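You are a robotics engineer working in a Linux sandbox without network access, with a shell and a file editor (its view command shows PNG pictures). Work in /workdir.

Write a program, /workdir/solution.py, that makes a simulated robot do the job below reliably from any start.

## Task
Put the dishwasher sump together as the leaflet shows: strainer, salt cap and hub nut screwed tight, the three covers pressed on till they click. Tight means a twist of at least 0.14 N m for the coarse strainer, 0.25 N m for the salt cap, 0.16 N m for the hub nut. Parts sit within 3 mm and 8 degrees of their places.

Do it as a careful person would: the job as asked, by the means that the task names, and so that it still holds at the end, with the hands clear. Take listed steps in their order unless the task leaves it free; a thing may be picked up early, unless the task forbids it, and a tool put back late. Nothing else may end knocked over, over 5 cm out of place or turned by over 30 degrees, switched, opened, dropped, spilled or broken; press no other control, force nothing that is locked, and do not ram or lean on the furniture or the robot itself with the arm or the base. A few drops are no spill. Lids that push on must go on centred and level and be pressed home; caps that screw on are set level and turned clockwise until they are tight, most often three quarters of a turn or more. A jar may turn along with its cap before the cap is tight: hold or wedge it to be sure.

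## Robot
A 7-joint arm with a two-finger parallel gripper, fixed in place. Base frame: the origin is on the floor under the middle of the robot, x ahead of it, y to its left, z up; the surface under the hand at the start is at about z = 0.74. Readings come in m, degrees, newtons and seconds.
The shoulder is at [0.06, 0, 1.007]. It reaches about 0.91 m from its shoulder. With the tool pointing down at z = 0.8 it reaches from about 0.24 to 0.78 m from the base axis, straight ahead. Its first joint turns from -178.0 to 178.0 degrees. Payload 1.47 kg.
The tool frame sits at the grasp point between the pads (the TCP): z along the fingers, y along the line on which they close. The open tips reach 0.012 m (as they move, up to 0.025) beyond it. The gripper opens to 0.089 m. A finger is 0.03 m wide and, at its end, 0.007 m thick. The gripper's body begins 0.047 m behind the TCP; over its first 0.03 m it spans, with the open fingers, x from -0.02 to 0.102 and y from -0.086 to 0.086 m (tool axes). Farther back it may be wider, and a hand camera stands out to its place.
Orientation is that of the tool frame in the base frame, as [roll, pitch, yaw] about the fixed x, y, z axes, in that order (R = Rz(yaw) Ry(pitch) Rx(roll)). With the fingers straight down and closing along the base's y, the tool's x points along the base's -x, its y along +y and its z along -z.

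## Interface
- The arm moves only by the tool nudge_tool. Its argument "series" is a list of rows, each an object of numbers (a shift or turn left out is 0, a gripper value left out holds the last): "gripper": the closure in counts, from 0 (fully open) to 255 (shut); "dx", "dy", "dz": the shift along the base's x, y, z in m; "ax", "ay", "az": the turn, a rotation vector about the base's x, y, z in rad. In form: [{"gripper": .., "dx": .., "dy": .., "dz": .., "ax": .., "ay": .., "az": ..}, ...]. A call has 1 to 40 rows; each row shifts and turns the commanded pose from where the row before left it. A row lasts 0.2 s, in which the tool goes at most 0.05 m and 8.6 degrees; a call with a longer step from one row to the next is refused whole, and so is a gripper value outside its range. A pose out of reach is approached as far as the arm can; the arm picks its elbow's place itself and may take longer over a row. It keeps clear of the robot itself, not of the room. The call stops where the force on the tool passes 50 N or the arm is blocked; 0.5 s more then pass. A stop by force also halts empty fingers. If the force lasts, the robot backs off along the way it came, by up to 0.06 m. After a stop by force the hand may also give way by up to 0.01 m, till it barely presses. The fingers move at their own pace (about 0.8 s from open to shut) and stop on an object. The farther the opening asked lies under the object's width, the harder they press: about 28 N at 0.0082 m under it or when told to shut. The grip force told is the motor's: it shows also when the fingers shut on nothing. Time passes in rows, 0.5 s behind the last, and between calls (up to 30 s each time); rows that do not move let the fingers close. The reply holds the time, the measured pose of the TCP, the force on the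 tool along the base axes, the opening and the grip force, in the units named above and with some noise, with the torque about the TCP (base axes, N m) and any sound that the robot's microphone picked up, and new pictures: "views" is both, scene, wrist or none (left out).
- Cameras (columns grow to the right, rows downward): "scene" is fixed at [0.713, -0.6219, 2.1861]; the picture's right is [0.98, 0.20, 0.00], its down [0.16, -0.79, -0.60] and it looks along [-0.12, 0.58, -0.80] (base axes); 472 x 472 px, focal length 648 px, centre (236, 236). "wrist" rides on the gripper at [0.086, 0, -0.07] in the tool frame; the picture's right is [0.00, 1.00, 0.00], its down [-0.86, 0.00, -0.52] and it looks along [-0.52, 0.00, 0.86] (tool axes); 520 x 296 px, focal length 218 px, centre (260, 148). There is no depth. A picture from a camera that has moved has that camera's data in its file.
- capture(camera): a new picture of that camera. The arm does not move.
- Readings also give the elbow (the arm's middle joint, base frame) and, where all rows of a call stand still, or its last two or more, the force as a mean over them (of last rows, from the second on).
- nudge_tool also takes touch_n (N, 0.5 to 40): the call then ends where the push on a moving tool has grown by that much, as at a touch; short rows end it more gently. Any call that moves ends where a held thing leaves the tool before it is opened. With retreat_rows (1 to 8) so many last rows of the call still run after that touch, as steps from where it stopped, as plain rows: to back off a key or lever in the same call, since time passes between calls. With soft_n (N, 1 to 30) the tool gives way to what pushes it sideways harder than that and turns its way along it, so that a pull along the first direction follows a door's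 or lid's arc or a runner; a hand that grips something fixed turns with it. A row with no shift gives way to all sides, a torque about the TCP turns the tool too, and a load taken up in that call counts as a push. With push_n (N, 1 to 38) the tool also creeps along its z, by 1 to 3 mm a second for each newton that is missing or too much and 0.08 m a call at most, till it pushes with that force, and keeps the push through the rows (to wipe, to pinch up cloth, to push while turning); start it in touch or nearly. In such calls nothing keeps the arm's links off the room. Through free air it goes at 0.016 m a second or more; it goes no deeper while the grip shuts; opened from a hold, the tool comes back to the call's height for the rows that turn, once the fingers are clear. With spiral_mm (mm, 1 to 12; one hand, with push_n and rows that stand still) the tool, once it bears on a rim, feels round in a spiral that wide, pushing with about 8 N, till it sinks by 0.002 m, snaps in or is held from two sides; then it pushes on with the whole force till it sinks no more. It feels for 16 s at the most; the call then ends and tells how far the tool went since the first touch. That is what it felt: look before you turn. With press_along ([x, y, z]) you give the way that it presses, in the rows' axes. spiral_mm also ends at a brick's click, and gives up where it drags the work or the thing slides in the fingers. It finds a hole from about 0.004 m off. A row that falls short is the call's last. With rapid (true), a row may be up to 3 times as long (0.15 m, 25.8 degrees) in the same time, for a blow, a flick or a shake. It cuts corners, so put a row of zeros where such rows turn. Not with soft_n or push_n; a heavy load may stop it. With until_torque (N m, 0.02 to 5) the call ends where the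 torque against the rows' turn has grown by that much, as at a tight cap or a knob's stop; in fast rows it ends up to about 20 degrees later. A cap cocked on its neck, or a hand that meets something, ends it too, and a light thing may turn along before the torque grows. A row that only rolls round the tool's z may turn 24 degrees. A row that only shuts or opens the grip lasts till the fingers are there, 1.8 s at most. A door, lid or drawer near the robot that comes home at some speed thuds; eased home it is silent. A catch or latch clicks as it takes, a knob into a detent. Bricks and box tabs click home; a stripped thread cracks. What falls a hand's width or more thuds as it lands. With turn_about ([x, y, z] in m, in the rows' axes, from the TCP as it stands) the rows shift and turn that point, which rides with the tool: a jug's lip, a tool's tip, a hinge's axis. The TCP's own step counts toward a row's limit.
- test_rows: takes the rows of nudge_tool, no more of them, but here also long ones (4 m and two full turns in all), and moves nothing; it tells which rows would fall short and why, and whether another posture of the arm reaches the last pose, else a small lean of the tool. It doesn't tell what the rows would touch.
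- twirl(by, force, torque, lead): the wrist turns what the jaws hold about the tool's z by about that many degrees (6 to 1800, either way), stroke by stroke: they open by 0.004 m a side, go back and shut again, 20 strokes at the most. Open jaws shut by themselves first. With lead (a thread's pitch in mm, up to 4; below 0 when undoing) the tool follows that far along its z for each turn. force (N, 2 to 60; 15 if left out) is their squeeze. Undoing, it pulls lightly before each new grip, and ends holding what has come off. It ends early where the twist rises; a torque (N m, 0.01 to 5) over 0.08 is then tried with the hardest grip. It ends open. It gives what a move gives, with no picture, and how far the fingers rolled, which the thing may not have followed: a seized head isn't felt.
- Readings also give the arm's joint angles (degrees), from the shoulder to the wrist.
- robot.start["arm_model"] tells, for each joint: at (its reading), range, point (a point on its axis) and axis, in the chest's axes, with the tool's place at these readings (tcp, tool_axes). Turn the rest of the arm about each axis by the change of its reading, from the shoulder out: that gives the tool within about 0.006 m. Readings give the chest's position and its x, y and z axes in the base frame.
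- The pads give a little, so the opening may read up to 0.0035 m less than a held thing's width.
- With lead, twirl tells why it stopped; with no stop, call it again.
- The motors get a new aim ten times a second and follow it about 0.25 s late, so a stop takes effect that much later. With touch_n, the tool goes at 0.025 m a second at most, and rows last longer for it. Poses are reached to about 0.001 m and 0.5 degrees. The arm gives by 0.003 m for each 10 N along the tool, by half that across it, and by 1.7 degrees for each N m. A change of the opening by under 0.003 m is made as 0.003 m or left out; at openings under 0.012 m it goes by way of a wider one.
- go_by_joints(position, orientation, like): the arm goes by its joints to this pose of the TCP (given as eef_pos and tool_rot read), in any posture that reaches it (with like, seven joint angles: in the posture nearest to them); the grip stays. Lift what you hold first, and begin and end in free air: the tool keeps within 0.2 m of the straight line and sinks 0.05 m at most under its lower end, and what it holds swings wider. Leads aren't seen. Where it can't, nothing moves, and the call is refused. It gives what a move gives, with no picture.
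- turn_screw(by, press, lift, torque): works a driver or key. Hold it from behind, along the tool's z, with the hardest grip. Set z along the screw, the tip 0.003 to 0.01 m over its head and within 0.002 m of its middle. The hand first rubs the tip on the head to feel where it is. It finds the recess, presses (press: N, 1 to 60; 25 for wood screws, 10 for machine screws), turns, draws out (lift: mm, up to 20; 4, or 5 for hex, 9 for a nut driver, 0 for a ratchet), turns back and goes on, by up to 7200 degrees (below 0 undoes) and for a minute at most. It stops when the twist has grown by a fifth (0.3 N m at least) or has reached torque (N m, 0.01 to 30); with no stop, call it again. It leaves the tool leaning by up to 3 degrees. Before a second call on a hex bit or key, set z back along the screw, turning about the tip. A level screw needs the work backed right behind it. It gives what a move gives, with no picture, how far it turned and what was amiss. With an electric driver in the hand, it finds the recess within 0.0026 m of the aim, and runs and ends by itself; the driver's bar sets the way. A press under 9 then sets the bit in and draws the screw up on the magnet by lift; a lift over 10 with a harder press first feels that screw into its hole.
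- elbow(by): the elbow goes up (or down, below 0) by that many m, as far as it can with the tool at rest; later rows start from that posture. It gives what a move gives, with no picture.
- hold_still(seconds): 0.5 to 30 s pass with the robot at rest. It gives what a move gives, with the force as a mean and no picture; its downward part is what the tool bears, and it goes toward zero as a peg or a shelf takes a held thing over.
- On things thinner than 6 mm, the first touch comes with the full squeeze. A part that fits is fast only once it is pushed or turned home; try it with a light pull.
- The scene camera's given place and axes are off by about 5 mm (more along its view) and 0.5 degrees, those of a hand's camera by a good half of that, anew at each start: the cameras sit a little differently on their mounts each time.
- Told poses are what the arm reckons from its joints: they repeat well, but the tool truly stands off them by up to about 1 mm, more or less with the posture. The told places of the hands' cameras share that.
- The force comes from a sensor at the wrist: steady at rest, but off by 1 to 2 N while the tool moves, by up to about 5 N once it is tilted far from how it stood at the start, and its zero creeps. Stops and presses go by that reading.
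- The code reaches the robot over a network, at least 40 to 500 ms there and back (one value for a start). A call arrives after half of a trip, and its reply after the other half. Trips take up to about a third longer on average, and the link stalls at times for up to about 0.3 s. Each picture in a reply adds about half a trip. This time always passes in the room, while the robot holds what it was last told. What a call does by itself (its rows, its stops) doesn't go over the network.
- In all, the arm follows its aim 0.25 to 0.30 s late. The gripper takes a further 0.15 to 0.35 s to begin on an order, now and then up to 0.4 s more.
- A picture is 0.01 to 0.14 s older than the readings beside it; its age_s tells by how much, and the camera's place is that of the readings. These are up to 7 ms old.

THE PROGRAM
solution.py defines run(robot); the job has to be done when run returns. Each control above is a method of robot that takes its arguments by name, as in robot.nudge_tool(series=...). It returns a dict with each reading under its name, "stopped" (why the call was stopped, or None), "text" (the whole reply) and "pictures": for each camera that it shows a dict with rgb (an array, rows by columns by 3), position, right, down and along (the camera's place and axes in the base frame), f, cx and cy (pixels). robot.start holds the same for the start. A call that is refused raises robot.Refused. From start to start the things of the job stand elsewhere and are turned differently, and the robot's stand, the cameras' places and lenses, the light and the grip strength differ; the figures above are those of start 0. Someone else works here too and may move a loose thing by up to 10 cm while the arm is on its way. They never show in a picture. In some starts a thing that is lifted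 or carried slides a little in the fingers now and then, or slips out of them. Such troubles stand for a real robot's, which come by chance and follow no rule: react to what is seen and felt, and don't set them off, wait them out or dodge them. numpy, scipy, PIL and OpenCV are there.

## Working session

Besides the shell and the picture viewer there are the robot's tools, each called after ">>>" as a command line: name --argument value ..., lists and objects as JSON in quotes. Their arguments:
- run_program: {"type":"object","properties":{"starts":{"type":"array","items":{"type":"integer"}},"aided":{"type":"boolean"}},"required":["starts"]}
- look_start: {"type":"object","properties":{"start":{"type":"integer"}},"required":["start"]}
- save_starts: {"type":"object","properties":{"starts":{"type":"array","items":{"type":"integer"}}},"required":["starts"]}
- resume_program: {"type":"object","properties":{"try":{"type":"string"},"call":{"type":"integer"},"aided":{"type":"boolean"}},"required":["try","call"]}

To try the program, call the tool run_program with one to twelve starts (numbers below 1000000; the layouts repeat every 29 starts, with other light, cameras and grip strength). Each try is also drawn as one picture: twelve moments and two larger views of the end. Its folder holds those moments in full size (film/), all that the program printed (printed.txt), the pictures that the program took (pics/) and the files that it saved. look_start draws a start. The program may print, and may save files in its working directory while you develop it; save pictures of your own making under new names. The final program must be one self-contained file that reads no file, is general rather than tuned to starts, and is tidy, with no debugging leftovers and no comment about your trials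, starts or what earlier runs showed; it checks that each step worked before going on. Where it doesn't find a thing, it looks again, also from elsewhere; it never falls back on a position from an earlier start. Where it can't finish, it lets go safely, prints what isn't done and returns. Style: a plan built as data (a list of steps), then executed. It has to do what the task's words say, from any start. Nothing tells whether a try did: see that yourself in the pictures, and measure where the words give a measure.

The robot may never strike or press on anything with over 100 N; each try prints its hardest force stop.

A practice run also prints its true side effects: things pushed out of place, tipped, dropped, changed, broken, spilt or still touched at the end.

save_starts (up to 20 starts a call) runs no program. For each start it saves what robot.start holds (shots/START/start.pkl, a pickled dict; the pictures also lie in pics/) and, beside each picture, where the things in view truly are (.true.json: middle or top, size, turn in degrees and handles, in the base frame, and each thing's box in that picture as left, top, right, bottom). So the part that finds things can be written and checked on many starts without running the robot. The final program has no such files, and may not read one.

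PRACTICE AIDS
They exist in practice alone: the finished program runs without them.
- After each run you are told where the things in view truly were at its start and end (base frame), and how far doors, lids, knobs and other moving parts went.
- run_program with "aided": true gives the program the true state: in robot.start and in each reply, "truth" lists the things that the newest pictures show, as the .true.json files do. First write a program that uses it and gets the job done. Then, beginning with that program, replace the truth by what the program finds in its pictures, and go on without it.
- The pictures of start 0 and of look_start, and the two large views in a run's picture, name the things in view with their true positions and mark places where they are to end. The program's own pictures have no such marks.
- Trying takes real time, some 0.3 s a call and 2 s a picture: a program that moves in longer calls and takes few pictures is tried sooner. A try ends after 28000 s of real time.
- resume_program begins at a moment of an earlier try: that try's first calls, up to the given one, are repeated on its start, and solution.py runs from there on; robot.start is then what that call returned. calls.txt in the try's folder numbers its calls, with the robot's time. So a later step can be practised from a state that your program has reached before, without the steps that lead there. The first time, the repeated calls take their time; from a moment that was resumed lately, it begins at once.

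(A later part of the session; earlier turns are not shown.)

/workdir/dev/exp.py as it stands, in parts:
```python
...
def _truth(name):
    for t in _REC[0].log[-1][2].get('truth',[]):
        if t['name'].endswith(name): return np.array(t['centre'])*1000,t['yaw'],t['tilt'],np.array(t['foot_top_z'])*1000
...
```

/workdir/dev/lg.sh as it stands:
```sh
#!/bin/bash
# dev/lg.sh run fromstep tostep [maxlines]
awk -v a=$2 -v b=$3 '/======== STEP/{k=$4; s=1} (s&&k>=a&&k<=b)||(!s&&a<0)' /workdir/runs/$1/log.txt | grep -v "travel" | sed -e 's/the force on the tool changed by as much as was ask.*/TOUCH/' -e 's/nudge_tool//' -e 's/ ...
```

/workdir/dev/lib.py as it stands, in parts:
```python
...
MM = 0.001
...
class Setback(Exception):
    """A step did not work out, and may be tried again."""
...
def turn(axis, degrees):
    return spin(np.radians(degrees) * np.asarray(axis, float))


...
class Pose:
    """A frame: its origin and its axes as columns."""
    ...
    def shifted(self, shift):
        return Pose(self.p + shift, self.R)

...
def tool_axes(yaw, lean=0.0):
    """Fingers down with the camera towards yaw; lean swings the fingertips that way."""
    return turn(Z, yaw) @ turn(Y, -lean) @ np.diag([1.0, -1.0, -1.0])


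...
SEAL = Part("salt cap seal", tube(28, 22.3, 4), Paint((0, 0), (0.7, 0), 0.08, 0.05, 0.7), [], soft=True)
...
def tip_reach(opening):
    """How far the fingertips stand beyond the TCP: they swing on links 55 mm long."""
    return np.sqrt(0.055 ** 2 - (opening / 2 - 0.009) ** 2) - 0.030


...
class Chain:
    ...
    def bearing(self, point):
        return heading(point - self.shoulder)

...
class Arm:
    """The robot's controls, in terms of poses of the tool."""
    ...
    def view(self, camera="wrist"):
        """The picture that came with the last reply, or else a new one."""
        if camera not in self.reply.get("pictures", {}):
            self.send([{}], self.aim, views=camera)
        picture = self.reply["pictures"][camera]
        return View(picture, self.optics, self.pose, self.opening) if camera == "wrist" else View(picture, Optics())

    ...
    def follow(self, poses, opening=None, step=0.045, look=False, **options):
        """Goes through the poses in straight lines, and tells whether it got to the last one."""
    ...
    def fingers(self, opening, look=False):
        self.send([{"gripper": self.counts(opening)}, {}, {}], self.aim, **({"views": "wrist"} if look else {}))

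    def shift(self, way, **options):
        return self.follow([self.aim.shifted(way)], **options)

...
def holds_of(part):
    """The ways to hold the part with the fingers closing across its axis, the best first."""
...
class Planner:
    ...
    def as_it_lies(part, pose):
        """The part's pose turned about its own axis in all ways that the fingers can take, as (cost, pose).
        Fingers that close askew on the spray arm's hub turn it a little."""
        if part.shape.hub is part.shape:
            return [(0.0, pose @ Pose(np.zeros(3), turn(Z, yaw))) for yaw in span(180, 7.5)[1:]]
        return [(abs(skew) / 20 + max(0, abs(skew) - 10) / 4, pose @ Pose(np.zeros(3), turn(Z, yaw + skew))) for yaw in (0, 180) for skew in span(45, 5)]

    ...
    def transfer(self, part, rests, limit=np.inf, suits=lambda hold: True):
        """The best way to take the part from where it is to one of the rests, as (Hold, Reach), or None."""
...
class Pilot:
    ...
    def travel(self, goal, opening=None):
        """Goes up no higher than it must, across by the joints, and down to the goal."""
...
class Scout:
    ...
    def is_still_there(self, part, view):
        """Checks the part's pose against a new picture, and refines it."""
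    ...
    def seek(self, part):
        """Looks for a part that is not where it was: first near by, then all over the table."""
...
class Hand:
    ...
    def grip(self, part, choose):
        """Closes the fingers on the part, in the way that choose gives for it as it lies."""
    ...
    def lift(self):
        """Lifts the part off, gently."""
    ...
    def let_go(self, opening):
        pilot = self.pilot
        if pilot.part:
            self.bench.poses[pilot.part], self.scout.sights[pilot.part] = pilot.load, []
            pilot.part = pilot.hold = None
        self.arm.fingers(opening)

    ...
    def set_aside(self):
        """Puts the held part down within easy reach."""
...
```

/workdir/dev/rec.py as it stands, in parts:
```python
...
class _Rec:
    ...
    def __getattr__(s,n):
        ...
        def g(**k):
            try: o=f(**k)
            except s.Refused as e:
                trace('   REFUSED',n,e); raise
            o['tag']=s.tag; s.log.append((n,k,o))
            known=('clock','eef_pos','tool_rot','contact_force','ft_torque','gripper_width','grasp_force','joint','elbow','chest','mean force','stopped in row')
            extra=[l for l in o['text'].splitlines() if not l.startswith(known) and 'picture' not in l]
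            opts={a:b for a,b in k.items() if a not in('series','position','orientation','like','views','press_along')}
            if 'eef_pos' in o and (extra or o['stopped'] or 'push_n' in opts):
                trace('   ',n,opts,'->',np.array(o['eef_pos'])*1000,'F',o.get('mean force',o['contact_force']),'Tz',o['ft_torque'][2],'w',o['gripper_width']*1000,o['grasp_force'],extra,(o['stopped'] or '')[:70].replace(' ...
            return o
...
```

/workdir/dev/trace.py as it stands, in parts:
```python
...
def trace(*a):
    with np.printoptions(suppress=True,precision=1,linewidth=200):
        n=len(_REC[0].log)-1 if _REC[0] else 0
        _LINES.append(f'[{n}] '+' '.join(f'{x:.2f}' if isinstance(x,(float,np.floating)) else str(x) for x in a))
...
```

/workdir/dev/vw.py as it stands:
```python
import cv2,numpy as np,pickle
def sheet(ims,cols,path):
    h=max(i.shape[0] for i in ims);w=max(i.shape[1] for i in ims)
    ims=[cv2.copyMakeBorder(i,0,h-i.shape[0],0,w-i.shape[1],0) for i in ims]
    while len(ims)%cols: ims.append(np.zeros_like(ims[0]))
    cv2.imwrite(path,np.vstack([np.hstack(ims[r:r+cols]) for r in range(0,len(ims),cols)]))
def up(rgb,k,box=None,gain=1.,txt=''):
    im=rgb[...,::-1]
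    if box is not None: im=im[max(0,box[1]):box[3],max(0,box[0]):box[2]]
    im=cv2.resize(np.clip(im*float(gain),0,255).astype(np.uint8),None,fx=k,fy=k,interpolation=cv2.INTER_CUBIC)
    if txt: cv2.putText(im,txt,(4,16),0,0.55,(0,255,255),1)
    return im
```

```bash
cd /workdir && sed -i "s/'mean force','stopped in row')/'mean force','stopped in row','stops so far')/" dev/rec.py && grep -n "stops so far" runs/022_start48/log.txt | head -2 | cut -c1-300; dev/lg.sh 022_start48 13 13 400 | sed -e "s/'stops so far[^]]*//" | grep -v "\[\] *$" | cut -c1-170 | head -120
```

```text
138:[166]     nudge_tool {} -> [526.1 138.4 789.5] F [-0.96, 0.12, 3.24] Tz -0.02 w 10.10 15.30 ['stops so far: 1, the hardest at 50 N'] row 3: the force on the tool passed its limit at 50 N (the 
140:[167]     nudge_tool {'touch_n': 20} -> [526.7 137.2 804.1] F [-0.22, 0.05, 0.1] Tz 0.01 w 9.70 27.90 ['stops so far: 1, the hardest at 50 N'] 
[322] ======== STEP 13 hub nut clock 789.20
[322] plan hub nut pitch 0.00 [0. 0. 28.3] 0.21 0.01 50.00
[324] close look hub nut 0.59 [1.8 0.3 0.2] 0.00 0.00
[327] gripped [-0.2 0.2 0.1] 35.30 36.00 28.00 [0.2 -0.2 0.5]
[327] gauge hub nut 0.52 [-0.2 -0.1 0.1] [0. 1.2 -0.1] 0.71 [-4. -0.2 3.6] [-0. -3.6 -0.4] SLID
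[331] gauge hub nut 0.74 [1. -0.2 0.] [0. 0.2 0.1] 0.68 [-1.7 -0.2 2.1] [-0. 3.5 0.1] 
[331] sump now 0.56 [0.5 -1. -0.4]
[333] {'touch_n': 4} -> [474.7 377.1 911.1] F [0.0, -0.1, 1.0] Tz 0.01 w 35.30 27.80 [] row 6: TOUCH
[333] down hub nut 100.88 [0.6 -1.5] [0. -0.1 1.]
[334] {} -> [474.7 377.1 911.1] F [0.05, -0.05, 0.53] Tz 0.01 w 49.60 0.10 ['heard: thud', ] 
[336] plan hub nut pitch 0.00 [0. 0. 23.3] 0.00 0.03 50.00
[338] close look hub nut 0.01 [-0.5 1.2 0.3] 1.38 0.14
[342] seen hub nut 0.85 [516.5 511.3 739.9] 0.00
[342] SETBACK hub nut it cannot be taken from above
[345] plan hub nut pitch 15.00 [1.4 0. 32.9] 1.80 1.31 50.00
[347] close look hub nut 0.76 [0. -0.3 0.] 0.00 0.00
[350] gripped [-0.7 -0. -0.2] 35.90 36.00 27.80 [0.1 -0.3 0.7]
[350] gauge hub nut 0.81 [0.2 -0.3 -0.1] [0. -0.1 0.2] 0.76 [-10.1 0. 5.4] [-0.2 -13.4 -1.7] 
[354] gauge hub nut 0.86 [0.4 -0.1 0.2] [-0. 0.5 -0.6] 0.79 [1.6 -0.1 -3.8] [-0. -14.8 -0.1] 
[354] sump now 0.57 [-0.4 -0.7 -0.3]
[356] {'touch_n': 4} -> [466.4 370.7 913.5] F [0.0, 0.1, 1.1] Tz -0.01 w 35.90 28.10 [] row 5: TOUCH
[356] down hub nut 103.98 [0.2 -0.6] [0. 0.1 1.1]
[359] plan hub nut pitch 0.00 [0. 0. 23.3] 0.00 0.00 50.00
[361] close look hub nut 0.80 [-1.1 -0.7 -0.8] 0.28 0.19
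[364] gripped [-0.3 0.1 0.8] 35.70 36.00 28.10 [0.2 0.1 0.5]
[364] gauge hub nut 0.85 [-0. -0.3 -0.1] [-0. 0.1 0.] 0.62 [-10.1 -0.1 16.2] [0.2 -23.3 1.1] 
[365] twirl {'by': 720, 'force': 20, 'torque': 0.32, 'lead': 2} -> [472.1 376.4 905.9] F [0.27, -0.05, 0.41] Tz 0.00 w 53.60 0.10 [
[365] twirled 103.80 [0.3 -0.1 0.4]
[366] twirl {'by': 720, 'force': 20, 'torque': 0.32, 'lead': 2} -> [472.6 376.4 906.2] F [-0.16, -0.16, 0.57] Tz 0.02 w 53.60 0.00 [
[366] twirled 104.10 [-0.2 -0.2 0.6]
[367] twirl {'by': 720, 'force': 20, 'torque': 0.32, 'lead': 2} -> [472.4 375.7 906.3] F [0.17, -0.04, 0.38] Tz 0.01 w 53.60 0.00 [
[367] twirled 104.20 [0.2 -0. 0.4]
[368] twirl {'by': 720, 'force': 20, 'torque': 0.32, 'lead': 2} -> [472.2 375.1 907.1] F [0.18, -0.03, 0.47] Tz 0.01 w 52.70 0.10 [
[368] twirled 105.01 [0.2 -0. 0.5]
[369] twirl {'by': 720, 'force': 20, 'torque': 0.32, 'lead': 2} -> [472.4 376.3 907.7] F [-0.12, -0.05, 0.54] Tz 0.00 w 53.60 0.10 [
[369] twirled 105.62 [-0.1 -0.1 0.5]
[372] ON SEAT hub nut 0.86 0.82 [0.2 -0.6 105.3] 1.57
[376] ON SEAT hub nut 0.84 0.84 [-0.2 -0.6 103.7] 1.08
[376] SETBACK hub nut it is not home
[379] plan hub nut pitch 0.00 [0. 0. 23.3] 0.00 0.00 50.00
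[381] close look hub nut 0.80 [-1.2 -1.3 -0.5] 0.13 1.08
[384] gripped [-0.4 0.1 0.1] 35.70 36.00 27.90 [-0.2 -0.1 1.6]
[384] gauge hub nut 0.76 [0.7 -0.2 0.2] [-0. -0. -0.] 0.83 [-0.4 -0.2 1.1] [-0. -0.5 -0.] 
[385] twirl {'by': 720, 'force': 20, 'torque': 0.32, 'lead': 2} -> [471.7 378.1 905.6] F [-0.14, -0.03, 0.4] Tz 0.00 w 53.60 0.00 [
[385] twirled 103.97 [-0.1 -0. 0.4]
[386] twirl {'by': 720, 'force': 20, 'torque': 0.32, 'lead': 2} -> [472.5 376.8 903.5] F [-0.46, 0.09, 0.3] Tz 0.03 w 11.10 28.20 [
[386] twirled 101.87 [-0.5 0.1 0.3]
[389] ON SEAT hub nut 0.32 0.00 [-0.9 1.7 86.7] 0.36
[393] ON SEAT hub nut 0.30 0.06 [0.6 1.9 90.6] 3.74
[397] seen hub nut 0.59 [474. 422.2 778.] 0.00
[397] SETBACK hub nut it is not on its seat
[400] plan hub nut pitch 7.50 [1.3 0. 30.2] 0.63 0.28 50.00
[402] close look hub nut 0.73 [-0. -0.7 0.] 0.00 0.00
[405] gripped [0.4 -0.3 0.4] 35.70 36.00 27.60 [-0.3 -0.4 0.5]
[405] gauge hub nut 0.58 [-0.4 -0. 0.1] [0. 1.2 -0.2] 0.49 [-16.8 -0.1 16.1] [-0.1 -30.1 -0.4] 
[409] gauge hub nut 0.66 [-0.8 -0.2 -0.1] [-0. 0.4 0.] 0.66 [-1.5 -0.2 0.5] [-0. 0.2 0.2] 
[409] sump now 0.54 [-0.4 -0.9 -0.5]
[411] {'touch_n': 4} -> [475.2 378.7 909.8] F [-2.8, -2.8, 2.1] Tz 0.02 w 35.30 27.80 [] row 5: TOUCH
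[411] down hub nut 101.53 [-1.3 -2.2] [-2.8 -2.8 2.1]
[414] plan hub nut pitch 0.00 [0. 0. 23.3] 0.00 0.01 50.00
[416] close look hub nut 0.67 [-0.8 -0.6 -2.3] 2.26 0.30
[419] gripped [0.6 -0.2 0.6] 35.30 36.00 28.50 [-0.6 0.2 0.8]
[419] gauge hub nut 0.61 [-0.7 -0.2 -0.2] [-0. -0.3 -0.] 0.72 [1.8 -0.2 -2.1] [-0. 0.8 0.1] 
[420] twirl {'by': 720, 'force': 20, 'torque': 0.32, 'lead': 2} -> [471.6 374.7 897.7] F [-0.31, -0.21, 0.58] Tz 0.00 w 52.50 0.10 [
[420] twirled 95.93 [-0.3 -0.2 0.6]
[421] twirl {'by': 720, 'force': 20, 'torque': 0.32, 'lead': 2} -> [471.8 375. 894.2] F [-0.21, -0.04, 0.5] Tz 0.00 w 52.50 0.00 [
[421] twirled 92.43 [-0.2 -0. 0.5]
[422] twirl {'by': 720, 'force': 20, 'torque': 0.32, 'lead': 2} -> [471.5 375.2 890.9] F [-0.06, -0.13, 0.55] Tz 0.02 w 53.10 0.00 [
[422] twirled 89.12 [-0.1 -0.1 0.6]
[424] feel hub nut 0 43.50 Tz 67.00 [0.5 -0.2 0.3] None ([0.472, 0.375, 0.879], 77.0, 0, [0.869, 0.889])
[425] after ([0.472, 0.375, 0.879], 77.0, 0, [0.869, 0.889])
[428] ON SEAT hub nut 0.63 0.63 [-0.2 0.6 93.5] 5.87
[432] ON SEAT hub nut 0.85 0.85 [-0.1 -0.8 90.4] 3.73
[434] wall 1638.15 cpu 77.81 pics 127
```

```bash
cd /workdir && cat dev/build.py dev/exp.py dev/resume.py dev/truths.py dev/pics.py; ls dev; cat /tmp/e6.py
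```

```text
"""python dev/build.py [final] [extra files]: '#DEV ' lines are live in dev builds and dropped in final ones."""
import sys,glob,os,re
os.chdir('/workdir')
final='final' in sys.argv
src=''.join(open(f).read() for f in sorted(glob.glob('src/*.py')))
if final: src=''.join(l for l in src.splitlines(True) if not l.lstrip().startswith('#DEV '))
else: src=src.replace('#DEV ','')+open('dev/trace.py').read()
if not final: open('dev/lib.py','w').write(src)
for extra in sys.argv[1:]:
    if extra!='final': src+='\n'+open(extra).read()
open('solution.py','w').write(src.rstrip('\n')+'\n')
compile(src,'solution.py','exec')
"""python dev/exp.py run step file: solution.py that resumes that run at that step and calls trial(fitter) from the file"""
import sys,os,subprocess
out=subprocess.run(['python','/workdir/dev/resume.py',sys.argv[1],sys.argv[2]],capture_output=True,text=True); print(out.stdout,out.stderr)
open('/tmp/hook.py','w').write('''
def _truth(name):
    for t in _REC[0].log[-1][2].get('truth',[]):
        if t['name'].endswith(name): return np.array(t['centre'])*1000,t['yaw'],t['tilt'],np.array(t['foot_top_z'])*1000
def _say(f,txt,name):
    a=f.arm; trace(txt,'tcp',a.pose.p*1000,'w',a.opening*1000,'grip',a.grip,'F',a.force,'|',*(_truth(name) or ()))
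def run(robot):
    f=Fitter(robot); resume(f); trial(f)
''')
os.system(f'python /workdir/dev/build.py /tmp/res.py /tmp/hook.py {sys.argv[3]} dev/rec.py')
"""python dev/resume.py run step [stop]: builds solution.py to resume that run at that step; prints the call number"""
import sys,pickle,base64,os
run,k=sys.argv[1],int(sys.argv[2])
n,_,d=[x for x in pickle.load(open(f'/workdir/runs/{run}/kept.pkl','rb')) if x[1]=='state' and x[2]['k']==k][0]
st=d.pop('start'); st={a:st[a] for a in ('arm_model','chest position','chest axes','eef_pos','tool_rot')}
open('/tmp/res.py','w').write(f"RESUME={base64.b64encode(pickle.dumps(d))!r}\nSTOP_AT={sys.argv[3] if len(sys.argv)>3 else 99}\n_C=Chain\nChain=lambda start:_C({st!r})\n")
os.system('python /workdir/dev/build.py /tmp/res.py dev/rec.py'); print('call',n)
"""python dev/truths.py run name [from to]: truth changes of a thing"""
import sys,pickle
L=pickle.load(open(f'/workdir/runs/{sys.argv[1]}/log.pkl','rb'))
for name in sys.argv[2].split(','):
    last=None
    for n,(c,k,o) in enumerate(L):
        if len(sys.argv)>3 and not int(sys.argv[3])<=n<=int(sys.argv[4]): continue
        for t in o.get('truth',[]):
            if name in t['name']:
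                s=(t['centre'],t.get('yaw'),t.get('tilt'),t.get('foot_top_z'))
                if s!=last: print(n,o['clock'],t['name'],*s)
                last=s
"""python dev/pics.py run n1,n2,.. [k] [cols] [crop]: sheet of wrist pictures at these calls -> v/a.png"""
import sys;sys.path.insert(0,'/workdir/dev')
from vw import *
ims=[]
k=float(sys.argv[3]) if len(sys.argv)>3 else 1; cols=int(sys.argv[4]) if len(sys.argv)>4 else 3
box=tuple(map(int,sys.argv[5].split(','))) if len(sys.argv)>5 else None
L=pickle.load(open(f'/workdir/runs/{sys.argv[1]}/log.pkl','rb'))
for a in sys.argv[2].split(','):
    lo,hi=(map(int,a.split('-')) if '-' in a else (int(a),int(a)))
    for n in range(lo,min(hi+1,len(L))):
        if 'wrist' in L[n][2].get('pictures',{}): ims.append(up(L[n][2]['pictures']['wrist']['rgb'],k,box,gain=1.4,txt=str(n)))
sheet(ims,cols,'/workdir/v/a.png'); print(len(ims))
ba.py
base0.py
build.py
cal14.npy
col.py
col2.py
col3.py
collect.py
data.py
ed.py
exp.py
furn.pkl
labels.pkl
lg.sh
lib.py
meas.py
pics.py
prep.py
prof.py
rec.py
resume.py
s1.py
s2.py
s3.py
t1.py
t_furn.py
t_ik.py
t_loc.py
t_plan.py
t_sump.py
trace.py
truths.py
vw.py
def trial(f):
    arm,pilot,b=f.arm,f.pilot,f.bench
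    arm.aim=arm.pose
    seat=b.seat('salt').p; Rs=tool_axes(arm.chain.bearing(seat))
    arm.follow([Pose(seat+Z*0.055,Rs)],0.046,look=True); _say(f,'over','seal')
    arm.follow([Pose(seat+Z*(0.002+tip_reach(0.046)),Rs)],step=0.002,touch_n=3,look=True); _say(f,'touch','seal')
    for k in range(8):
        arm.shift(-Z*0.002); _say(f,'push','seal')
        if arm.force[2]>12: break
    arm.shift(Z*0.03,look=True); _say(f,'away','seal')
```

```bash
cd /workdir && for r in 011_start2 012_start14 012_start26 013_start26; do echo == $r; ls runs/$r | tr '\n' ' '; echo; done; cat runs/012_start26/printed.txt | cut -c1-170 | tail -60
```

```text
== 011_start2
calls.txt film film.png kept.pkl log.pkl log.txt pics printed.txt solution.py 
== 012_start14
calls.txt film film.png kept.pkl log.pkl log.txt pics printed.txt solution.py 
== 012_start26
calls.txt film film.png kept.pkl log.pkl log.txt pics printed.txt solution.py 
== 013_start26
calls.txt film film.png kept.pkl log.pkl log.txt pics printed.txt solution.py 
```

```bash
cd /workdir && dev/lg.sh 022_start2 6 6 400 | sed -e "s/'stops so far[^]]*//" | cut -c1-170 | head -48; python dev/truths.py 022_start48 "hub nut" 405 424
```

```text
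[130] ======== STEP 6 salt cap seal clock 289.20
[130] plan salt cap seal pitch 0.00 [0. 0. 22.4] 5 0.51 70.00
[133] close look salt cap seal 0.68 [0.4 -0.2 0.4] 0.00 0.00
[136] gripped [-0.4 0.1 0.2] 56.10 56.00 27.90 [0.6 -0.3 0.4]
[137] {'touch_n': 20} -> [597.5 -33.6 792.1] F [0.4, -0.1, 0.4] Tz 0.00 w 42.80 1.20 [] row 3: the held thing left the tool; the commanded pose is 
[138] SETBACK salt cap seal it did not come up
[145] seen salt cap seal 0.87 [596.2 -33.9 760.9] 0.00
[145] plan salt cap seal pitch 0.00 [0. 0. 22.4] 5 0.67 70.00
[147] close look salt cap seal 0.67 [-0.9 0.2 -0.] 0.00 0.00
[150] gripped [-0.3 -0. -0.2] 55.10 56.00 28.10 [0.6 -0.1 0.4]
[151] {'touch_n': 20} -> [595.5 -34. 798.3] F [0.5, -0.2, 0.4] Tz 0.01 w 34.30 1.20 [] row 5: the held thing left the tool; the commanded pose is 
[152] SETBACK salt cap seal it did not come up
[159] seen salt cap seal 0.87 [596.3 -34. 760.9] 0.00
[159] plan salt cap seal pitch 0.00 [0. 0. 22.4] 5 1.29 70.00
[161] close look salt cap seal 0.66 [-0.4 0.2 -0.1] 0.00 0.00
[164] gripped [-0.2 -0.2 -0.2] 55.80 56.00 27.30 [0.6 -0.2 0.5]
[165] {'touch_n': 20} -> [596.3 -33.8 797.1] F [0.6, -0.2, 0.4] Tz 0.00 w 13.60 2.10 [] row 5: the held thing left the tool; the commanded pose is 
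[166] SETBACK salt cap seal it did not come up
[173] seen salt cap seal 0.84 [596.4 -34.2 761.] 0.00
[173] plan salt cap seal pitch 0.00 [0. 0. 22.4] 5 2.04 70.00
[175] close look salt cap seal 0.69 [-0.3 -0.4 -0.] 0.00 0.00
[178] gripped [0.2 0.7 -0.3] 56.10 56.00 28.20 [0.7 -0.2 0.3]
[179] {'touch_n': 20} -> [596.7 -34.4 797.6] F [0.8, 0.0, 0.3] Tz 0.00 w 16.30 2.80 [] row 5: the held thing left the tool; the commanded pose is 
[180] SETBACK salt cap seal it did not come up
[187] seen salt cap seal 0.86 [597.3 -34.4 761.] 0.00
[187] plan salt cap seal pitch 0.00 [0. 0. 22.4] 5 3.19 70.00
[189] close look salt cap seal 0.70 [-0.6 0.4 -0.1] 0.00 0.00
[192] gripped [-0.1 -0.4 0.1] 55.10 56.00 27.50 [0.4 -0.3 0.4]
[193] {'touch_n': 20} -> [596.8 -33.7 797.7] F [0.3, -0.2, 0.2] Tz 0.00 w 34.30 1.10 [] row 5: the held thing left the tool; the commanded pose is 
[194] SETBACK salt cap seal it did not come up
[201] seen salt cap seal 0.82 [596.5 -33. 760.9] 0.00
[201] plan salt cap seal pitch 0.00 [0. 0. 22.4] 5 3.22 70.00
[203] close look salt cap seal 0.72 [-0.5 -0.3 0.] 0.00 0.00
[206] gripped [-0.2 -0.4 0.8] 56.10 56.00 27.60 [-0. 0. 1.7]
[207] {'touch_n': 20} -> [596.5 -33.2 792.3] F [1.0, 0.2, 0.8] Tz 0.02 w 34.70 0.10 [] row 3: the held thing left the tool; the commanded pose is 
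[208] SETBACK salt cap seal it did not come up
[215] seen salt cap seal 0.85 [596.1 -33. 760.9] 0.00
[215] plan salt cap seal pitch 0.00 [0. 0. 22.4] 5 5.06 70.00
[217] close look salt cap seal 0.74 [-0.5 -0.2 0.] 0.00 0.00
[220] gripped [0.2 0.1 0.7] 56.10 56.00 27.90 [0.5 -0.1 0.3]
[221] {'touch_n': 20} -> [595.4 -33. 791.6] F [0.6, -0.3, 0.0] Tz 0.00 w 42.80 1.50 [] row 3: the held thing left the tool; the commanded pose is 
[222] SETBACK salt cap seal it did not come up
[229] seen salt cap seal 0.86 [596.7 -33.4 760.9] 0.00
[229] plan salt cap seal pitch 0.00 [0. 0. 22.4] 5 6.05 70.00
[231] close look salt cap seal 0.72 [-1.2 0.1 0.] 0.00 0.00
[234] gripped [-0.2 0. 0.9] 55.10 56.00 27.10 [0.4 -0.1 0.4]
[235] {'touch_n': 20} -> [596.1 -32.6 792.2] F [0.8, 0.4, 0.2] Tz 0.01 w 34.00 2.10 [] row 3: the held thing left the tool; the commanded pose is 
[236] SETBACK salt cap seal it did not come up
405 1303.9 hub nut [0.474, 0.42, 0.788] 96.0 0 [0.778, 0.798]
406 1306.1 hub nut [0.474, 0.421, 0.804] 96.0 0 [0.794, 0.814]
407 1307.9 hub nut [0.474, 0.42, 0.92] 96.0 0 [0.91, 0.93]
408 1309.0 hub nut [0.473, 0.377, 0.92] 78.0 1 [0.91, 0.931]
409 1310.2 hub nut [0.472, 0.377, 0.908] 78.0 1 [0.898, 0.919]
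410 1312.0 hub nut [0.473, 0.378, 0.896] 78.0 2 [0.885, 0.906]
411 1313.5 hub nut [0.472, 0.375, 0.89] 77.0 0 [0.88, 0.9]
420 1381.2 hub nut [0.472, 0.375, 0.886] 72.0 0 [0.876, 0.896]
421 1436.2 hub nut [0.472, 0.375, 0.883] 69.0 0 [0.873, 0.893]
422 1499.7 hub nut [0.472, 0.375, 0.879] 77.0 0 [0.869, 0.889]
```

```bash
cd /workdir && python dev/truths.py 022_start48 "hub nut" 331 390 | cut -c1-100; python dev/truths.py 022_start48 "sump" 0 434 | cut -c1-110 | head -20; cut -c1-170 runs/012_start26/log.txt | tail -42
```

```text
331 806.5 hub nut [0.475, 0.38, 0.911] -37.0 4 [0.9, 0.923]
332 808.2 hub nut [0.475, 0.377, 0.899] -37.0 4 [0.888, 0.911]
333 809.9 hub nut [0.475, 0.378, 0.893] -37.0 4 [0.881, 0.904]
334 811.6 hub nut [0.517, 0.51, 0.75] 79.0 180 [0.74, 0.76]
350 852.3 hub nut [0.516, 0.51, 0.75] 79.0 180 [0.74, 0.76]
351 854.4 hub nut [0.516, 0.51, 0.766] 79.0 180 [0.756, 0.776]
352 856.4 hub nut [0.516, 0.51, 0.919] 79.0 180 [0.909, 0.93]
353 858.7 hub nut [0.472, 0.378, 0.919] 61.0 180 [0.908, 0.929]
354 860.8 hub nut [0.473, 0.377, 0.908] 61.0 180 [0.898, 0.918]
355 862.5 hub nut [0.472, 0.376, 0.895] 61.0 180 [0.885, 0.905]
356 864.2 hub nut [0.473, 0.376, 0.892] 61.0 180 [0.882, 0.902]
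364 877.5 hub nut [0.472, 0.377, 0.892] 61.0 180 [0.882, 0.902]
365 930.3 hub nut [0.471, 0.376, 0.892] 59.0 180 [0.882, 0.902]
366 983.5 hub nut [0.472, 0.376, 0.892] 56.0 180 [0.882, 0.902]
367 1037.4 hub nut [0.472, 0.375, 0.892] 55.0 180 [0.882, 0.902]
368 1091.3 hub nut [0.473, 0.375, 0.892] 56.0 180 [0.882, 0.902]
369 1144.3 hub nut [0.472, 0.376, 0.892] 54.0 180 [0.882, 0.902]
384 1169.3 hub nut [0.472, 0.377, 0.892] 54.0 180 [0.882, 0.902]
385 1222.7 hub nut [0.471, 0.378, 0.892] 52.0 180 [0.882, 0.902]
386 1268.3 hub nut [0.473, 0.42, 0.788] 96.0 0 [0.778, 0.798]
0 0.0 dishwasher sump [0.447, 0.354, 0.811] -48.0 0 [0.74, 0.882]
0 0.0 sump parts board [0.204, 0.551, 0.748] -45.0 0 [0.74, 0.757]
1 2.2 dishwasher sump [0.447, 0.354, 0.811] -48.0 0 [0.74, 0.882]
1 2.2 sump parts board [0.204, 0.551, 0.748] -45.0 0 [0.74, 0.757]
2 5.0 dishwasher sump [0.447, 0.354, 0.811] -48.0 0 [0.74, 0.882]
4 10.3 sump leaflet [0.653, 0.543, 0.873] -42.0 0 [0.74, 1.005]
5 11.5 dishwasher sump [0.447, 0.354, 0.811] -48.0 0 [0.74, 0.882]
5 11.5 sump leaflet [0.653, 0.543, 0.873] -42.0 0 [0.74, 1.005]
6 14.8 dishwasher sump [0.447, 0.354, 0.811] -48.0 0 [0.74, 0.882]
6 14.8 sump leaflet [0.653, 0.543, 0.873] -42.0 0 [0.74, 1.005]
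7 16.1 dishwasher sump [0.447, 0.354, 0.811] -48.0 0 [0.74, 0.882]
7 16.1 sump leaflet [0.653, 0.543, 0.873] -42.0 0 [0.74, 1.005]
8 19.4 dishwasher sump [0.447, 0.354, 0.811] -48.0 0 [0.74, 0.882]
8 19.4 sump leaflet [0.653, 0.543, 0.873] -42.0 0 [0.74, 1.005]
9 20.6 dishwasher sump [0.447, 0.354, 0.811] -48.0 0 [0.74, 0.882]
9 20.6 sump leaflet [0.653, 0.543, 0.873] -42.0 0 [0.74, 1.005]
10 23.9 dishwasher sump [0.447, 0.354, 0.811] -48.0 0 [0.74, 0.882]
18 37.1 sump parts board [0.204, 0.551, 0.748] -45.0 0 [0.74, 0.757]
19 38.4 dishwasher sump [0.447, 0.354, 0.811] -48.0 0 [0.74, 0.882]
19 38.4 sump parts board [0.204, 0.551, 0.748] -45.0 0 [0.74, 0.757]
[35] close look salt cap seal 0.70 [ 0.6 -0.8  0.3] 0.00 0.00
[35] seen salt cap seal 0.67 [606.7  66.3 760.6] 0.00
[38] seal 54.00 777.80 55.30 3.70 [-0.3  0.3  0. ] ([0.606, 0.066, 0.764], -52.0, 1, [0.761, 0.767])
[39] seal up 779.80 55.30 3.10 [-0.1  0.2 -0.5] ([0.607, 0.066, 0.764], -52.0, 1, [0.761, 0.767])
[40] seal up 781.80 55.30 2.50 [-0.1  0.  -0.3] ([0.606, 0.066, 0.764], -51.0, 2, [0.761, 0.767])
[41] seal up 784.10 55.30 4.00 [-0.2  0.4 -0.3] ([0.606, 0.066, 0.765], -51.0, 2, [0.761, 0.768])
[42] seal up 785.80 54.70 2.90 [-0.4  0.3 -0.3] ([0.606, 0.066, 0.764], -51.0, 2, [0.761, 0.767])
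[43] seal up 787.90 53.60 0.10 [-0.4  0.3 -0.1] ([0.606, 0.066, 0.763], -51.0, 0, [0.761, 0.765])
[44]     nudge_tool {'touch_n': 3} -> [606.5  66.2 786.5] F [-0.3, 0.1, 0.2] Tz -0.01 w 53.60 0.20 ["stopped in row 4: the force on the tool changed by as much as was ask
[46] travel [606.7  66.3 821.7] at 0.86
[49] close look salt cap seal 0.69 [-0.3 -0.4  0.3] 0.00 0.00
[49] seen salt cap seal 0.65 [606.4  66.  760.5] 0.00
[52] seal 52.00 777.80 55.30 8.10 [-0.2  0.4  0.1] ([0.606, 0.066, 0.764], -51.0, 2, [0.761, 0.768])
[53]     nudge_tool {} -> [606.9  65.6 779.6] F [-0.41, 0.61, -0.22] Tz -0.02 w 54.40 6.20 ['stopped in row 3: the held thing left the tool; the commanded pose is now the
[53] seal up 779.60 54.40 6.20 [-0.4  0.6 -0.2] ([0.606, 0.065, 0.764], -51.0, 1, [0.761, 0.767])
[54] seal up 782.00 54.40 6.20 [-0.2  0.2 -0.3] ([0.607, 0.065, 0.764], -51.0, 1, [0.761, 0.766])
[55] seal up 783.70 54.70 8.10 [-0.3  0.2 -0.4] ([0.607, 0.065, 0.764], -50.0, 1, [0.761, 0.767])
[56] seal up 786.40 53.60 4.30 [-0.7  0.7  1.1] ([0.607, 0.065, 0.764], -50.0, 2, [0.761, 0.767])
[57]     nudge_tool {} -> [606.9  65.3 787.9] F [-0.24, 0.31, 0.48] Tz -0.01 w 51.70 0.40 ['stopped in row 3: the held thing left the tool; the commanded pose is now the 
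[57] seal up 787.90 51.70 0.40 [-0.2  0.3  0.5] ([0.607, 0.064, 0.764], -50.0, 2, [0.761, 0.767])
[58]     nudge_tool {'touch_n': 3} -> [606.8  65.4 787.9] F [-0.3, 0.4, 0.4] Tz -0.01 w 51.70 0.50 ["stopped in row 3: the force on the tool changed by as much as was ask
[60] travel [606.4  66.  821.6] at 0.86
[63] close look salt cap seal 0.70 [ 0.1 -2.1  0.5] 0.00 0.00
[63] seen salt cap seal 0.53 [606.2  66.2 760.6] 0.00
[66] seal 52.00 777.80 54.70 8.10 [-0.3  0.2  0.2] ([0.606, 0.066, 0.764], -49.0, 2, [0.76, 0.768])
[67]     nudge_tool {} -> [606.3  66.  798. ] F [-0.55, -0.13, 0.44] Tz -0.02 w 51.20 0.10 ['stopped in row 3: the held thing left the tool; the commanded pose is now the
[67] seal up 798.00 51.20 0.10 [-0.6 -0.1  0.4] ([0.605, 0.066, 0.763], -50.0, 0, [0.761, 0.765])
[68]     nudge_tool {'touch_n': 3} -> [606.2  65.8 787.5] F [-0.7, 0.2, 0.8] Tz 0.00 w 51.70 0.10 ["stopped in row 9: the force on the tool changed by as much as was aske
[70] travel [606.2  66.2 821.7] at 0.86
[73] close look salt cap seal 0.69 [-0.2 -1.1  0.2] 0.00 0.00
[73] seen salt cap seal 0.58 [606.7  65.5 760.9] 0.00
[76] seal 46.00 778.00 54.70 28.00 [-0.2 -0.2  0.1] ([0.605, 0.065, 0.764], -50.0, 1, [0.761, 0.767])
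[77]     nudge_tool {} -> [606.9  65.9 798.3] F [-0.57, -0.24, -1.11] Tz -0.01 w 44.00 0.00 ['stopped in row 3: the held thing left the tool; the commanded pose is now th
[77] seal up 798.30 44.00 0.00 [-0.6 -0.2 -1.1] ([0.607, 0.066, 0.765], -50.0, 4, [0.76, 0.769])
[78]     nudge_tool {'touch_n': 3} -> [606.3  65.6 789.2] F [-0.4, -0.1, -0.1] Tz -0.01 w 44.40 0.10 ["stopped in row 7: the force on the tool changed by as much as was a
[80] travel [606.7  65.5 822. ] at 0.86
[83] close look salt cap seal 0.69 [ 0.1 -0.4  0. ] 0.00 0.00
[83] seen salt cap seal 0.59 [606.9  65.5 760.9] 0.00
[86] seal 40.00 777.90 54.70 27.90 [-0.1  0.3 -0.1] ([0.606, 0.066, 0.764], -50.0, 0, [0.762, 0.766])
[87] seal up 797.90 52.40 27.80 [-0.5 -0.2 -4. ] ([0.606, 0.065, 0.782], -50.0, 4, [0.777, 0.787])
[88]     nudge_tool {'touch_n': 3} -> [606.7  65.4 799.9] F [-0.1, -0.2, -0.1] Tz -0.01 w 39.90 0.00 ["stopped in row 1: the force on the tool changed by as much as was a
[90] wall 137.67 cpu 32.72 pics 28Traceback (most recent call last):
  File "/workdir/dev/truths.py", line 11, in <module>
    if s!=last: print(n,o['clock'],t['name'],*s)
                ~~~~~^^^^^^^^^^^^^^^^^^^^^^^^^^^
BrokenPipeError: [Errno 32] Broken pipe
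```

```bash
cd /workdir && cat dev/trace.py && cat > /tmp/s_common.py <<'EOF'
def T(): 
    c,yaw,tilt,ft=_truth('seal'); return c,tilt,ft
def row(f,tag):
    a=f.arm; c,tilt,ft=T()
    return f"{tag} tip{(a.pose.p[2]-tip_reach(a.opening))*1000:.1f} w{a.opening*1000:.0f} g{a.grip:.0f} Fz{a.force[2]:.1f} [{ft[0]:.0f},{ft[1]:.0f}] t{tilt}"
PEG=[None]
def prepare(f):
    arm=f.arm; arm.aim=arm.pose
    p=f.bench.poses[SEAL].p
    R=tool_axes(arm.chain.bearing(p))
    f.pilot.travel(Pose(p+Z*0.07,R),Arm.FULL)
    f.scout.is_still_there(SEAL,arm.view())
    PEG[0]=f.bench.poses[SEAL].p*[1,1,0]+Z*0.761, T()[0]
    trace('peg',PEG[0][0]*1000,PEG[0][1])
    return R
def on_peg():
    c,tilt,ft=T(); return tilt<2 and ft[1]<766.5 and np.linalg.norm((c-PEG[0][1])[:2])<2.5
def put_back(f,R):
    arm=f.arm
    if arm.holds_something and T()[2][0]>766:
        arm.follow([Pose(arm.aim.p,R)])
        for _ in range(2):
            c,tilt,ft=T(); arm.shift(np.array([*(PEG[0][1]-c)[:2],0])*MM)
        c,tilt,ft=T(); arm.shift(Z*(765-ft[0])*MM,step=0.002,touch_n=2)
    arm.fingers(0.07 if arm.opening>0.018 else 0.022)
    arm.shift(Z*0.02)
    if not on_peg():
        arm.follow([Pose(PEG[0][0]+Z*0.05,R)],0.08)
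        arm.follow([Pose(PEG[0][0]+Z*(tip_reach(0.056)+0.0005),R)],step=0.004,touch_n=3)
        arm.fingers(0.056); arm.fingers(0.08); arm.shift(Z*0.03)
        R2=turn(Z,90)@R
        arm.follow([Pose(arm.aim.p,R2)]); arm.follow([Pose(PEG[0][0]+Z*(tip_reach(0.056)+0.0005),R2)],step=0.004,touch_n=3)
        arm.fingers(0.056); arm.fingers(0.08); arm.shift(Z*0.03); arm.follow([Pose(arm.aim.p,R)])
    return on_peg()
EOF
cat /tmp/s_common.py > /tmp/e7.py; cat >> /tmp/e7.py <<'EOF'
def trial(f):
    arm=f.arm; R=prepare(f)
    for depth,asked in ((0.8,0),(-1.5,0),(-1.5,0.045),(-3,0.049),(0.8,0),(-1.5,0)):
        arm.follow([Pose(PEG[0][0]+Z*0.045,R)],0.07)
        arm.follow([Pose(PEG[0][0]+Z*(tip_reach(0.056)+depth*MM),R)],step=0.004)
        arm.fingers(asked)
        out=[row(f,'')]
        for k in range(7):
            arm.shift(Z*(1.2 if k<6 else 4)*MM); out.append(row(f,''))
        arm.fingers(0); arm.shift(Z*0.008); out.append(row(f,'END'))
        trace('VAR',depth,asked,'\n   '+'\n   '.join(out))
        if not put_back(f,R): trace('VAR not back',T()); break
EOF
python dev/exp.py 022_start2 6 /tmp/e7.py
```

```text
_LINES=[]; _REC=[None]
def trace(*a):
    with np.printoptions(suppress=True,precision=1,linewidth=200):
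        n=len(_REC[0].log)-1 if _REC[0] else 0
        _LINES.append(f'[{n}] '+' '.join(f'{x:.2f}' if isinstance(x,(float,np.floating)) else str(x) for x in a))
def keep(kind,**k):
    if _REC[0]: _REC[0].kept.append((len(_REC[0].log)-1,kind,{a:((b.p,b.R) if isinstance(b,Pose) else b) for a,b in k.items()}))
EXPERIMENT=None; RESUME=None; STOP_AT=99
def _p(q): return (q.p,q.R)
def checkpoint(f,k):
    trace('======== STEP',k,PLAN[k].part.name,'clock',f.arm.reply['clock'])
    b=f.bench
    if _REC[0]: _REC[0].kept.append((len(_REC[0].log)-1,'state',dict(k=k,seat=_p(f.arm.optics.seat),grey=f.arm.optics.grey,sump=_p(b.sump_pose),boards=[(a.knobs/MM,_p(q)) for a,q in b.boards],leaflet=_p(b.leaflet),poses={a.name:_p(q) for a,q in b.poses.items()},aim=_p(f.arm.aim),start={a:c for a,c in _REC[0].start.items() if a!='pictures'})))
    if k>=STOP_AT: raise SystemExit
def resume(f):
    if not RESUME: return None
    import pickle,base64
    d=pickle.loads(base64.b64decode(RESUME)); b=f.bench
    f.arm.optics.seat=Pose(*d['seat']); f.arm.optics.grey=d['grey']; b.sump_pose=Pose(*d['sump']); b.boards=[(Board(a),Pose(*q)) for a,q in d['boards']]; b.leaflet=Pose(*d['leaflet'])
    b.poses={a:Pose(*d['poses'][a.name]) for a in PARTS if a.name in d['poses']}; b.sump.caps={s.seat:(s.part.shape,b.sump.seat(s.seat)+Z*s.rest*MM) for s in PLAN[:d["k"]] if s.fixing in ("press","screw")}; f.arm.aim=Pose(*d['aim']); f.scout.sights={a:[] for a in PARTS}
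    return d['k']
call 130
 
```

>>> resume_program --try "022_start2" --call 130 --aided true

```text
start 2: the program ran to its end; ended at 350 s after 32 calls; force stops 0; side effects: none; picture: runs/023_start2/film.png
truly, at the start (base frame, m): dishwasher sump middle [0.512, 0.215, 0.811], turned -45.0 degrees; pump impeller middle [0.115, 0.465, 0.752], turned 104.0 degrees; mesh filter middle [0.35, 0.344, 0.771], turned -51.0 degrees; flood float middle [0.47, 0.439, 0.751], turned 125.0 degrees; salt cap seal middle [0.596, -0.035, 0.763], turned -52.0 degrees; bearing ring middle [0.647, -0.1, 0.763], turned -52.0 degrees; spray arm middle [0.754, -0.154, 0.761], turned -149.0 degrees; thrust washer middle [0.722, -0.042, 0.762], turned -52.0 degrees; valve cap middle [0.219, 0.466, 0.766], turned -45.0 degrees; pump cover middle [0.272, 0.413, 0.767], turned -45.0 degrees; coarse strainer middle [0.352, 0.168, 0.768], turned 36.0 degrees; float dome middle [0.335, 0.527, 0.772], turned -60.0 degrees; salt cap middle [0.491, 0.001, 0.751], turned 6.0 degrees; hub nut middle [0.733, 0.075, 0.762], turned 76.0 degrees; sump parts board middle [0.275, 0.409, 0.748], turned -45.0 degrees; sump leaflet middle [0.72, 0.422, 0.873], turned -47.0 degrees
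truly, at the end (base frame, m): dishwasher sump middle [0.512, 0.215, 0.811], turned -45.0 degrees; mesh filter middle [0.35, 0.344, 0.771], turned -51.0 degrees; flood float middle [0.625, 0.187, 0.789], turned 102.0 degrees; salt cap seal middle [0.595, -0.043, 0.763], turned -57.0 degrees; bearing ring middle [0.648, -0.099, 0.763], turned -52.0 degrees; spray arm middle [0.754, -0.153, 0.761], turned -150.0 degrees; thrust washer middle [0.723, -0.041, 0.762], turned -52.0 degrees; valve cap middle [0.484, 0.328, 0.792], turned -75.0 degrees; pump cover middle [0.471, 0.174, 0.794], turned -98.0 degrees; coarse strainer middle [0.352, 0.168, 0.768], turned 36.0 degrees; float dome middle [0.625, 0.187, 0.798], turned -105.0 degrees; salt cap middle [0.491, 0.001, 0.751], turned 6.0 degrees; hub nut middle [0.735, 0.075, 0.762], turned 76.0 degrees; spray arm board middle [0.719, -0.035, 0.752], turned -52.0 degrees
```

```bash
cd /workdir && cut -c1-150 runs/023_start2/log.txt | grep -v travel
```

```text
[3] close look salt cap seal 0.73 [-1.  -0.4  0.2] 0.00 0.00
[3] peg [595.8 -33.7 761. ] [596. -35. 763.]
[15] VAR 0.80 0 
    tip761.7 w56 g28 Fz0.3 [760,768] t3
    tip764.2 w26 g28 Fz6.2 [763,769] t1
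    tip764.2 w26 g28 Fz6.9 [764,769] t1
    tip764.3 w26 g27 Fz3.8 [764,769] t1
    tip764.2 w26 g28 Fz2.7 [764,769] t1
    tip764.2 w26 g28 Fz1.3 [763,769] t1
    tip765.3 w26 g28 Fz0.1 [764,770] t1
    tip769.2 w26 g28 Fz0.2 [769,774] t1
   END tip777.2 w26 g28 Fz0.3 [777,782] t1
[32] VAR not back (array([595., -43., 763.]), 19, array([748., 777.]))
[32] wall 40.04 cpu 0.23 pics 2
```

```bash
cd /workdir && python - <<'EOF'
s=open('/tmp/s_common.py').read()
s=s[:s.index('def put_back')]+'''
def put_back(f,R):
    arm,pilot=f.arm,f.pilot
    if on_peg():
        arm.fingers(0.07); arm.shift(Z*0.03); pilot.part=pilot.hold=None
        return True
    for _ in range(3):
        try:
            if arm.holds_something and T()[2][0]>766:
                pilot.part,pilot.hold=SEAL,holds_of(SEAL)[-1]; f.bench.poses.pop(SEAL,None)
                f.hand.set_aside()
            else:
                pilot.part=pilot.hold=None; arm.fingers(min(0.07,arm.opening+0.014)); arm.shift(Z*0.03)
            f.scout.seek(SEAL)
            trace('   lies',*T(),'seen',f.bench.poses[SEAL].p*1000,f.bench.poses[SEAL].tilt)
            rests=f.planner.as_it_lies(SEAL,Pose(PEG[0][0]+Z*0.006))
            def choose():
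                way=f.planner.transfer(SEAL,rests,suits=lambda h:h.steady)
                if way is None: raise Setback('no way')
                return way
            f.hand.grip(SEAL,choose); f.hand.lift()
            reach=f.planner.reach(SEAL,pilot.hold,rests)
            pilot.travel(reach.tool.shifted(Z*0.02)); arm.follow([reach.tool])
            trace('   over peg',T()[0]-PEG[0][1],T()[1],'w',arm.opening*1000)
            c=T()[0]; arm.shift(np.array([*(PEG[0][1]-c)[:2],-2])*MM)
            f.hand.let_go(0.022); arm.shift(Z*0.03)
            if not on_peg():
                pilot.travel(Pose(PEG[0][0]+Z*0.05,R),0.046)
                arm.follow([Pose(PEG[0][0]+Z*(tip_reach(0.046)+0.001),R)],step=0.002,touch_n=8); arm.shift(Z*0.03)
            if on_peg(): return True
        except Setback as e: trace('   setback',e,*T())
    return False
'''
open('/tmp/s_common.py','w').write(s)
EOF
cat /tmp/s_common.py > /tmp/e7.py; cat >> /tmp/e7.py <<'EOF'
def trial(f):
    arm=f.arm; R0=prepare(f); rng=np.random.default_rng(1)
    for n,depth in enumerate((0.8,0,1.6,0.8,-0.7,0.3,1.2,0,0.8,-0.7,1.6,0.3)):
        R=turn(Z,rng.uniform(-60,60))@R0; off=rng.normal(0,0.6,3)*[1,1,0]*MM
        f.pilot.travel(Pose(PEG[0][0]+Z*0.045+off,R),0.07)
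        arm.follow([Pose(PEG[0][0]+off+Z*(tip_reach(0.056)+depth*MM),R)],step=0.004)
        arm.fingers(0)
        out=[row(f,'')]
        for k in range(6):
            if arm.opening<0.048: break
            arm.shift(Z*1.2*MM); out.append(row(f,''))
        arm.follow([arm.aim.shifted(Z*0.016)],step=0.004,touch_n=20); out.append(row(f,'END'))
        trace('VAR',depth,'|'.join(out))
        f.planner.failed.clear()
        if not put_back(f,R0): trace('VAR not back',T()); break
EOF
python dev/exp.py 022_start2 6 /tmp/e7.py
```

```text
call 130
 
```

>>> resume_program --try "022_start2" --call 130 --aided true

```text
start 2: the program ran to its end; ended at 422 s after 68 calls; force stops 0; side effects: none; picture: runs/024_start2/film.png
truly, at the start (base frame, m): dishwasher sump middle [0.512, 0.215, 0.811], turned -45.0 degrees; pump impeller middle [0.115, 0.465, 0.752], turned 104.0 degrees; mesh filter middle [0.35, 0.344, 0.771], turned -51.0 degrees; flood float middle [0.47, 0.439, 0.751], turned 125.0 degrees; salt cap seal middle [0.596, -0.035, 0.763], turned -52.0 degrees; bearing ring middle [0.647, -0.1, 0.763], turned -52.0 degrees; spray arm middle [0.754, -0.154, 0.761], turned -149.0 degrees; thrust washer middle [0.722, -0.042, 0.762], turned -52.0 degrees; valve cap middle [0.219, 0.466, 0.766], turned -45.0 degrees; pump cover middle [0.272, 0.413, 0.767], turned -45.0 degrees; coarse strainer middle [0.352, 0.168, 0.768], turned 36.0 degrees; float dome middle [0.335, 0.527, 0.772], turned -60.0 degrees; salt cap middle [0.491, 0.001, 0.751], turned 6.0 degrees; hub nut middle [0.733, 0.075, 0.762], turned 76.0 degrees; sump parts board middle [0.275, 0.409, 0.748], turned -45.0 degrees; sump leaflet middle [0.72, 0.422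, 0.873], turned -47.0 degrees
truly, at the end (base frame, m): dishwasher sump middle [0.512, 0.215, 0.811], turned -45.0 degrees; mesh filter middle [0.35, 0.344, 0.771], turned -51.0 degrees; flood float middle [0.625, 0.187, 0.789], turned 102.0 degrees; salt cap seal middle [0.596, -0.034, 0.763], turned -71.0 degrees; bearing ring middle [0.652, -0.108, 0.763], turned -51.0 degrees; spray arm middle [0.76, -0.159, 0.761], turned -148.0 degrees; thrust washer middle [0.725, -0.047, 0.762], turned -51.0 degrees; pump cover middle [0.471, 0.174, 0.794], turned -98.0 degrees; coarse strainer middle [0.352, 0.168, 0.768], turned 36.0 degrees; float dome middle [0.625, 0.187, 0.798], turned -105.0 degrees; salt cap middle [0.491, 0.001, 0.751], turned 6.0 degrees; hub nut middle [0.733, 0.069, 0.762], turned 77.0 degrees; spray arm board middle [0.721, -0.042, 0.752], turned -51.0 degrees
```

```bash
cd /workdir && cut -c1-330 runs/024_start2/log.txt | grep -v "travel\|plan"
```

```text
[3] close look salt cap seal 0.73 [-1.  -0.4  0.2] 0.00 0.00
[3] peg [595.8 -33.7 761. ] [596. -35. 763.]
[8]     nudge_tool {} -> [598.1 -32.1 788.1] F [-0.8, 0.41, 5.26] Tz 0.00 w 0.00 21.70 [] row 3: the held thing left the tool; the commanded pose is 
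[9]     nudge_tool {'touch_n': 20} -> [598.4 -32.1 796.1] F [0.5, -0.4, 0.4] Tz 0.01 w 0.00 20.70 [] row 3: the held thing left the tool; the commanded pose is 
[9] VAR 0.80  tip763.8 w0 g22 Fz5.3 [761,765] t0|END tip771.8 w0 g21 Fz0.4 [761,765] t0
[16]     nudge_tool {} -> [600.8 -30.5 791.6] F [0.02, -0.68, 6.47] Tz 0.00 w 0.00 21.20 [] row 3: the held thing left the tool; the commanded pose is 
[17] VAR 0  tip767.3 w0 g21 Fz6.5 [761,767] t2|END tip783.7 w0 g23 Fz0.2 [761,765] t0
[24]     nudge_tool {} -> [597.2 -35.3 788.8] F [0.14, -0.03, 3.6] Tz 0.01 w 9.90 28.20 [] row 2: the held thing left the tool; the commanded pose is 
[25] VAR 1.60  tip763.9 w10 g28 Fz3.6 [759,771] t6|END tip779.6 w10 g28 Fz0.2 [775,787] t6
[29]     nudge_tool {'touch_n': 4} -> [261.3 423.9 776.9] F [0.3, -0.5, 1.3] Tz 0.00 w 9.90 28.00 [] row 15: the force on the tool changed by as much as was ask
[37] seen salt cap seal 0.85 [281.6 414.1 751.9] 0.00
[37]    lies [281. 413. 754.] 0 [752. 756.] seen [281.6 414.1 751.9] 0.00
[39] close look salt cap seal 0.82 [-0.   0.5  0.2] 0.00 0.00
[42] gripped [ 0.5 -0.3 -0.6] 9.90 9.50 28.30 [ 0.6 -0.2  0.4]
[47]    over peg [0. 2. 6.] 0 w 9.90
[54]     nudge_tool {'touch_n': 8} -> [596.1 -34.5 791.2] F [-0.1, 0.2, 1.3] Tz 0.00 w 45.90 0.50 [] row 14: the force on the tool changed by as much as was ask
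[62] seen salt cap seal 0.61 [597.  -33.4 752. ] 0.00
[62]    lies [596. -34. 763.] 18 [752. 773.] seen [597.  -33.4 752. ] 0.00
[62]    setback no way [596. -34. 763.] 18 [752. 773.]
[68] seen salt cap seal 0.80 [596.7 -33.7 759. ] 15.37
[68]    lies [596. -34. 763.] 18 [752. 773.] seen [596.7 -33.7 759. ] 15.37
[68]    setback no way [596. -34. 763.] 18 [752. 773.]
[68] VAR not back (array([596., -34., 763.]), 18, array([752., 773.]))
[68] wall 71.05 cpu 2.05 pics 17
```

```bash
cd /workdir && python dev/pics.py 024_start2 3,4,55-68 2 3 160,60,360,220
```

```text
5
```

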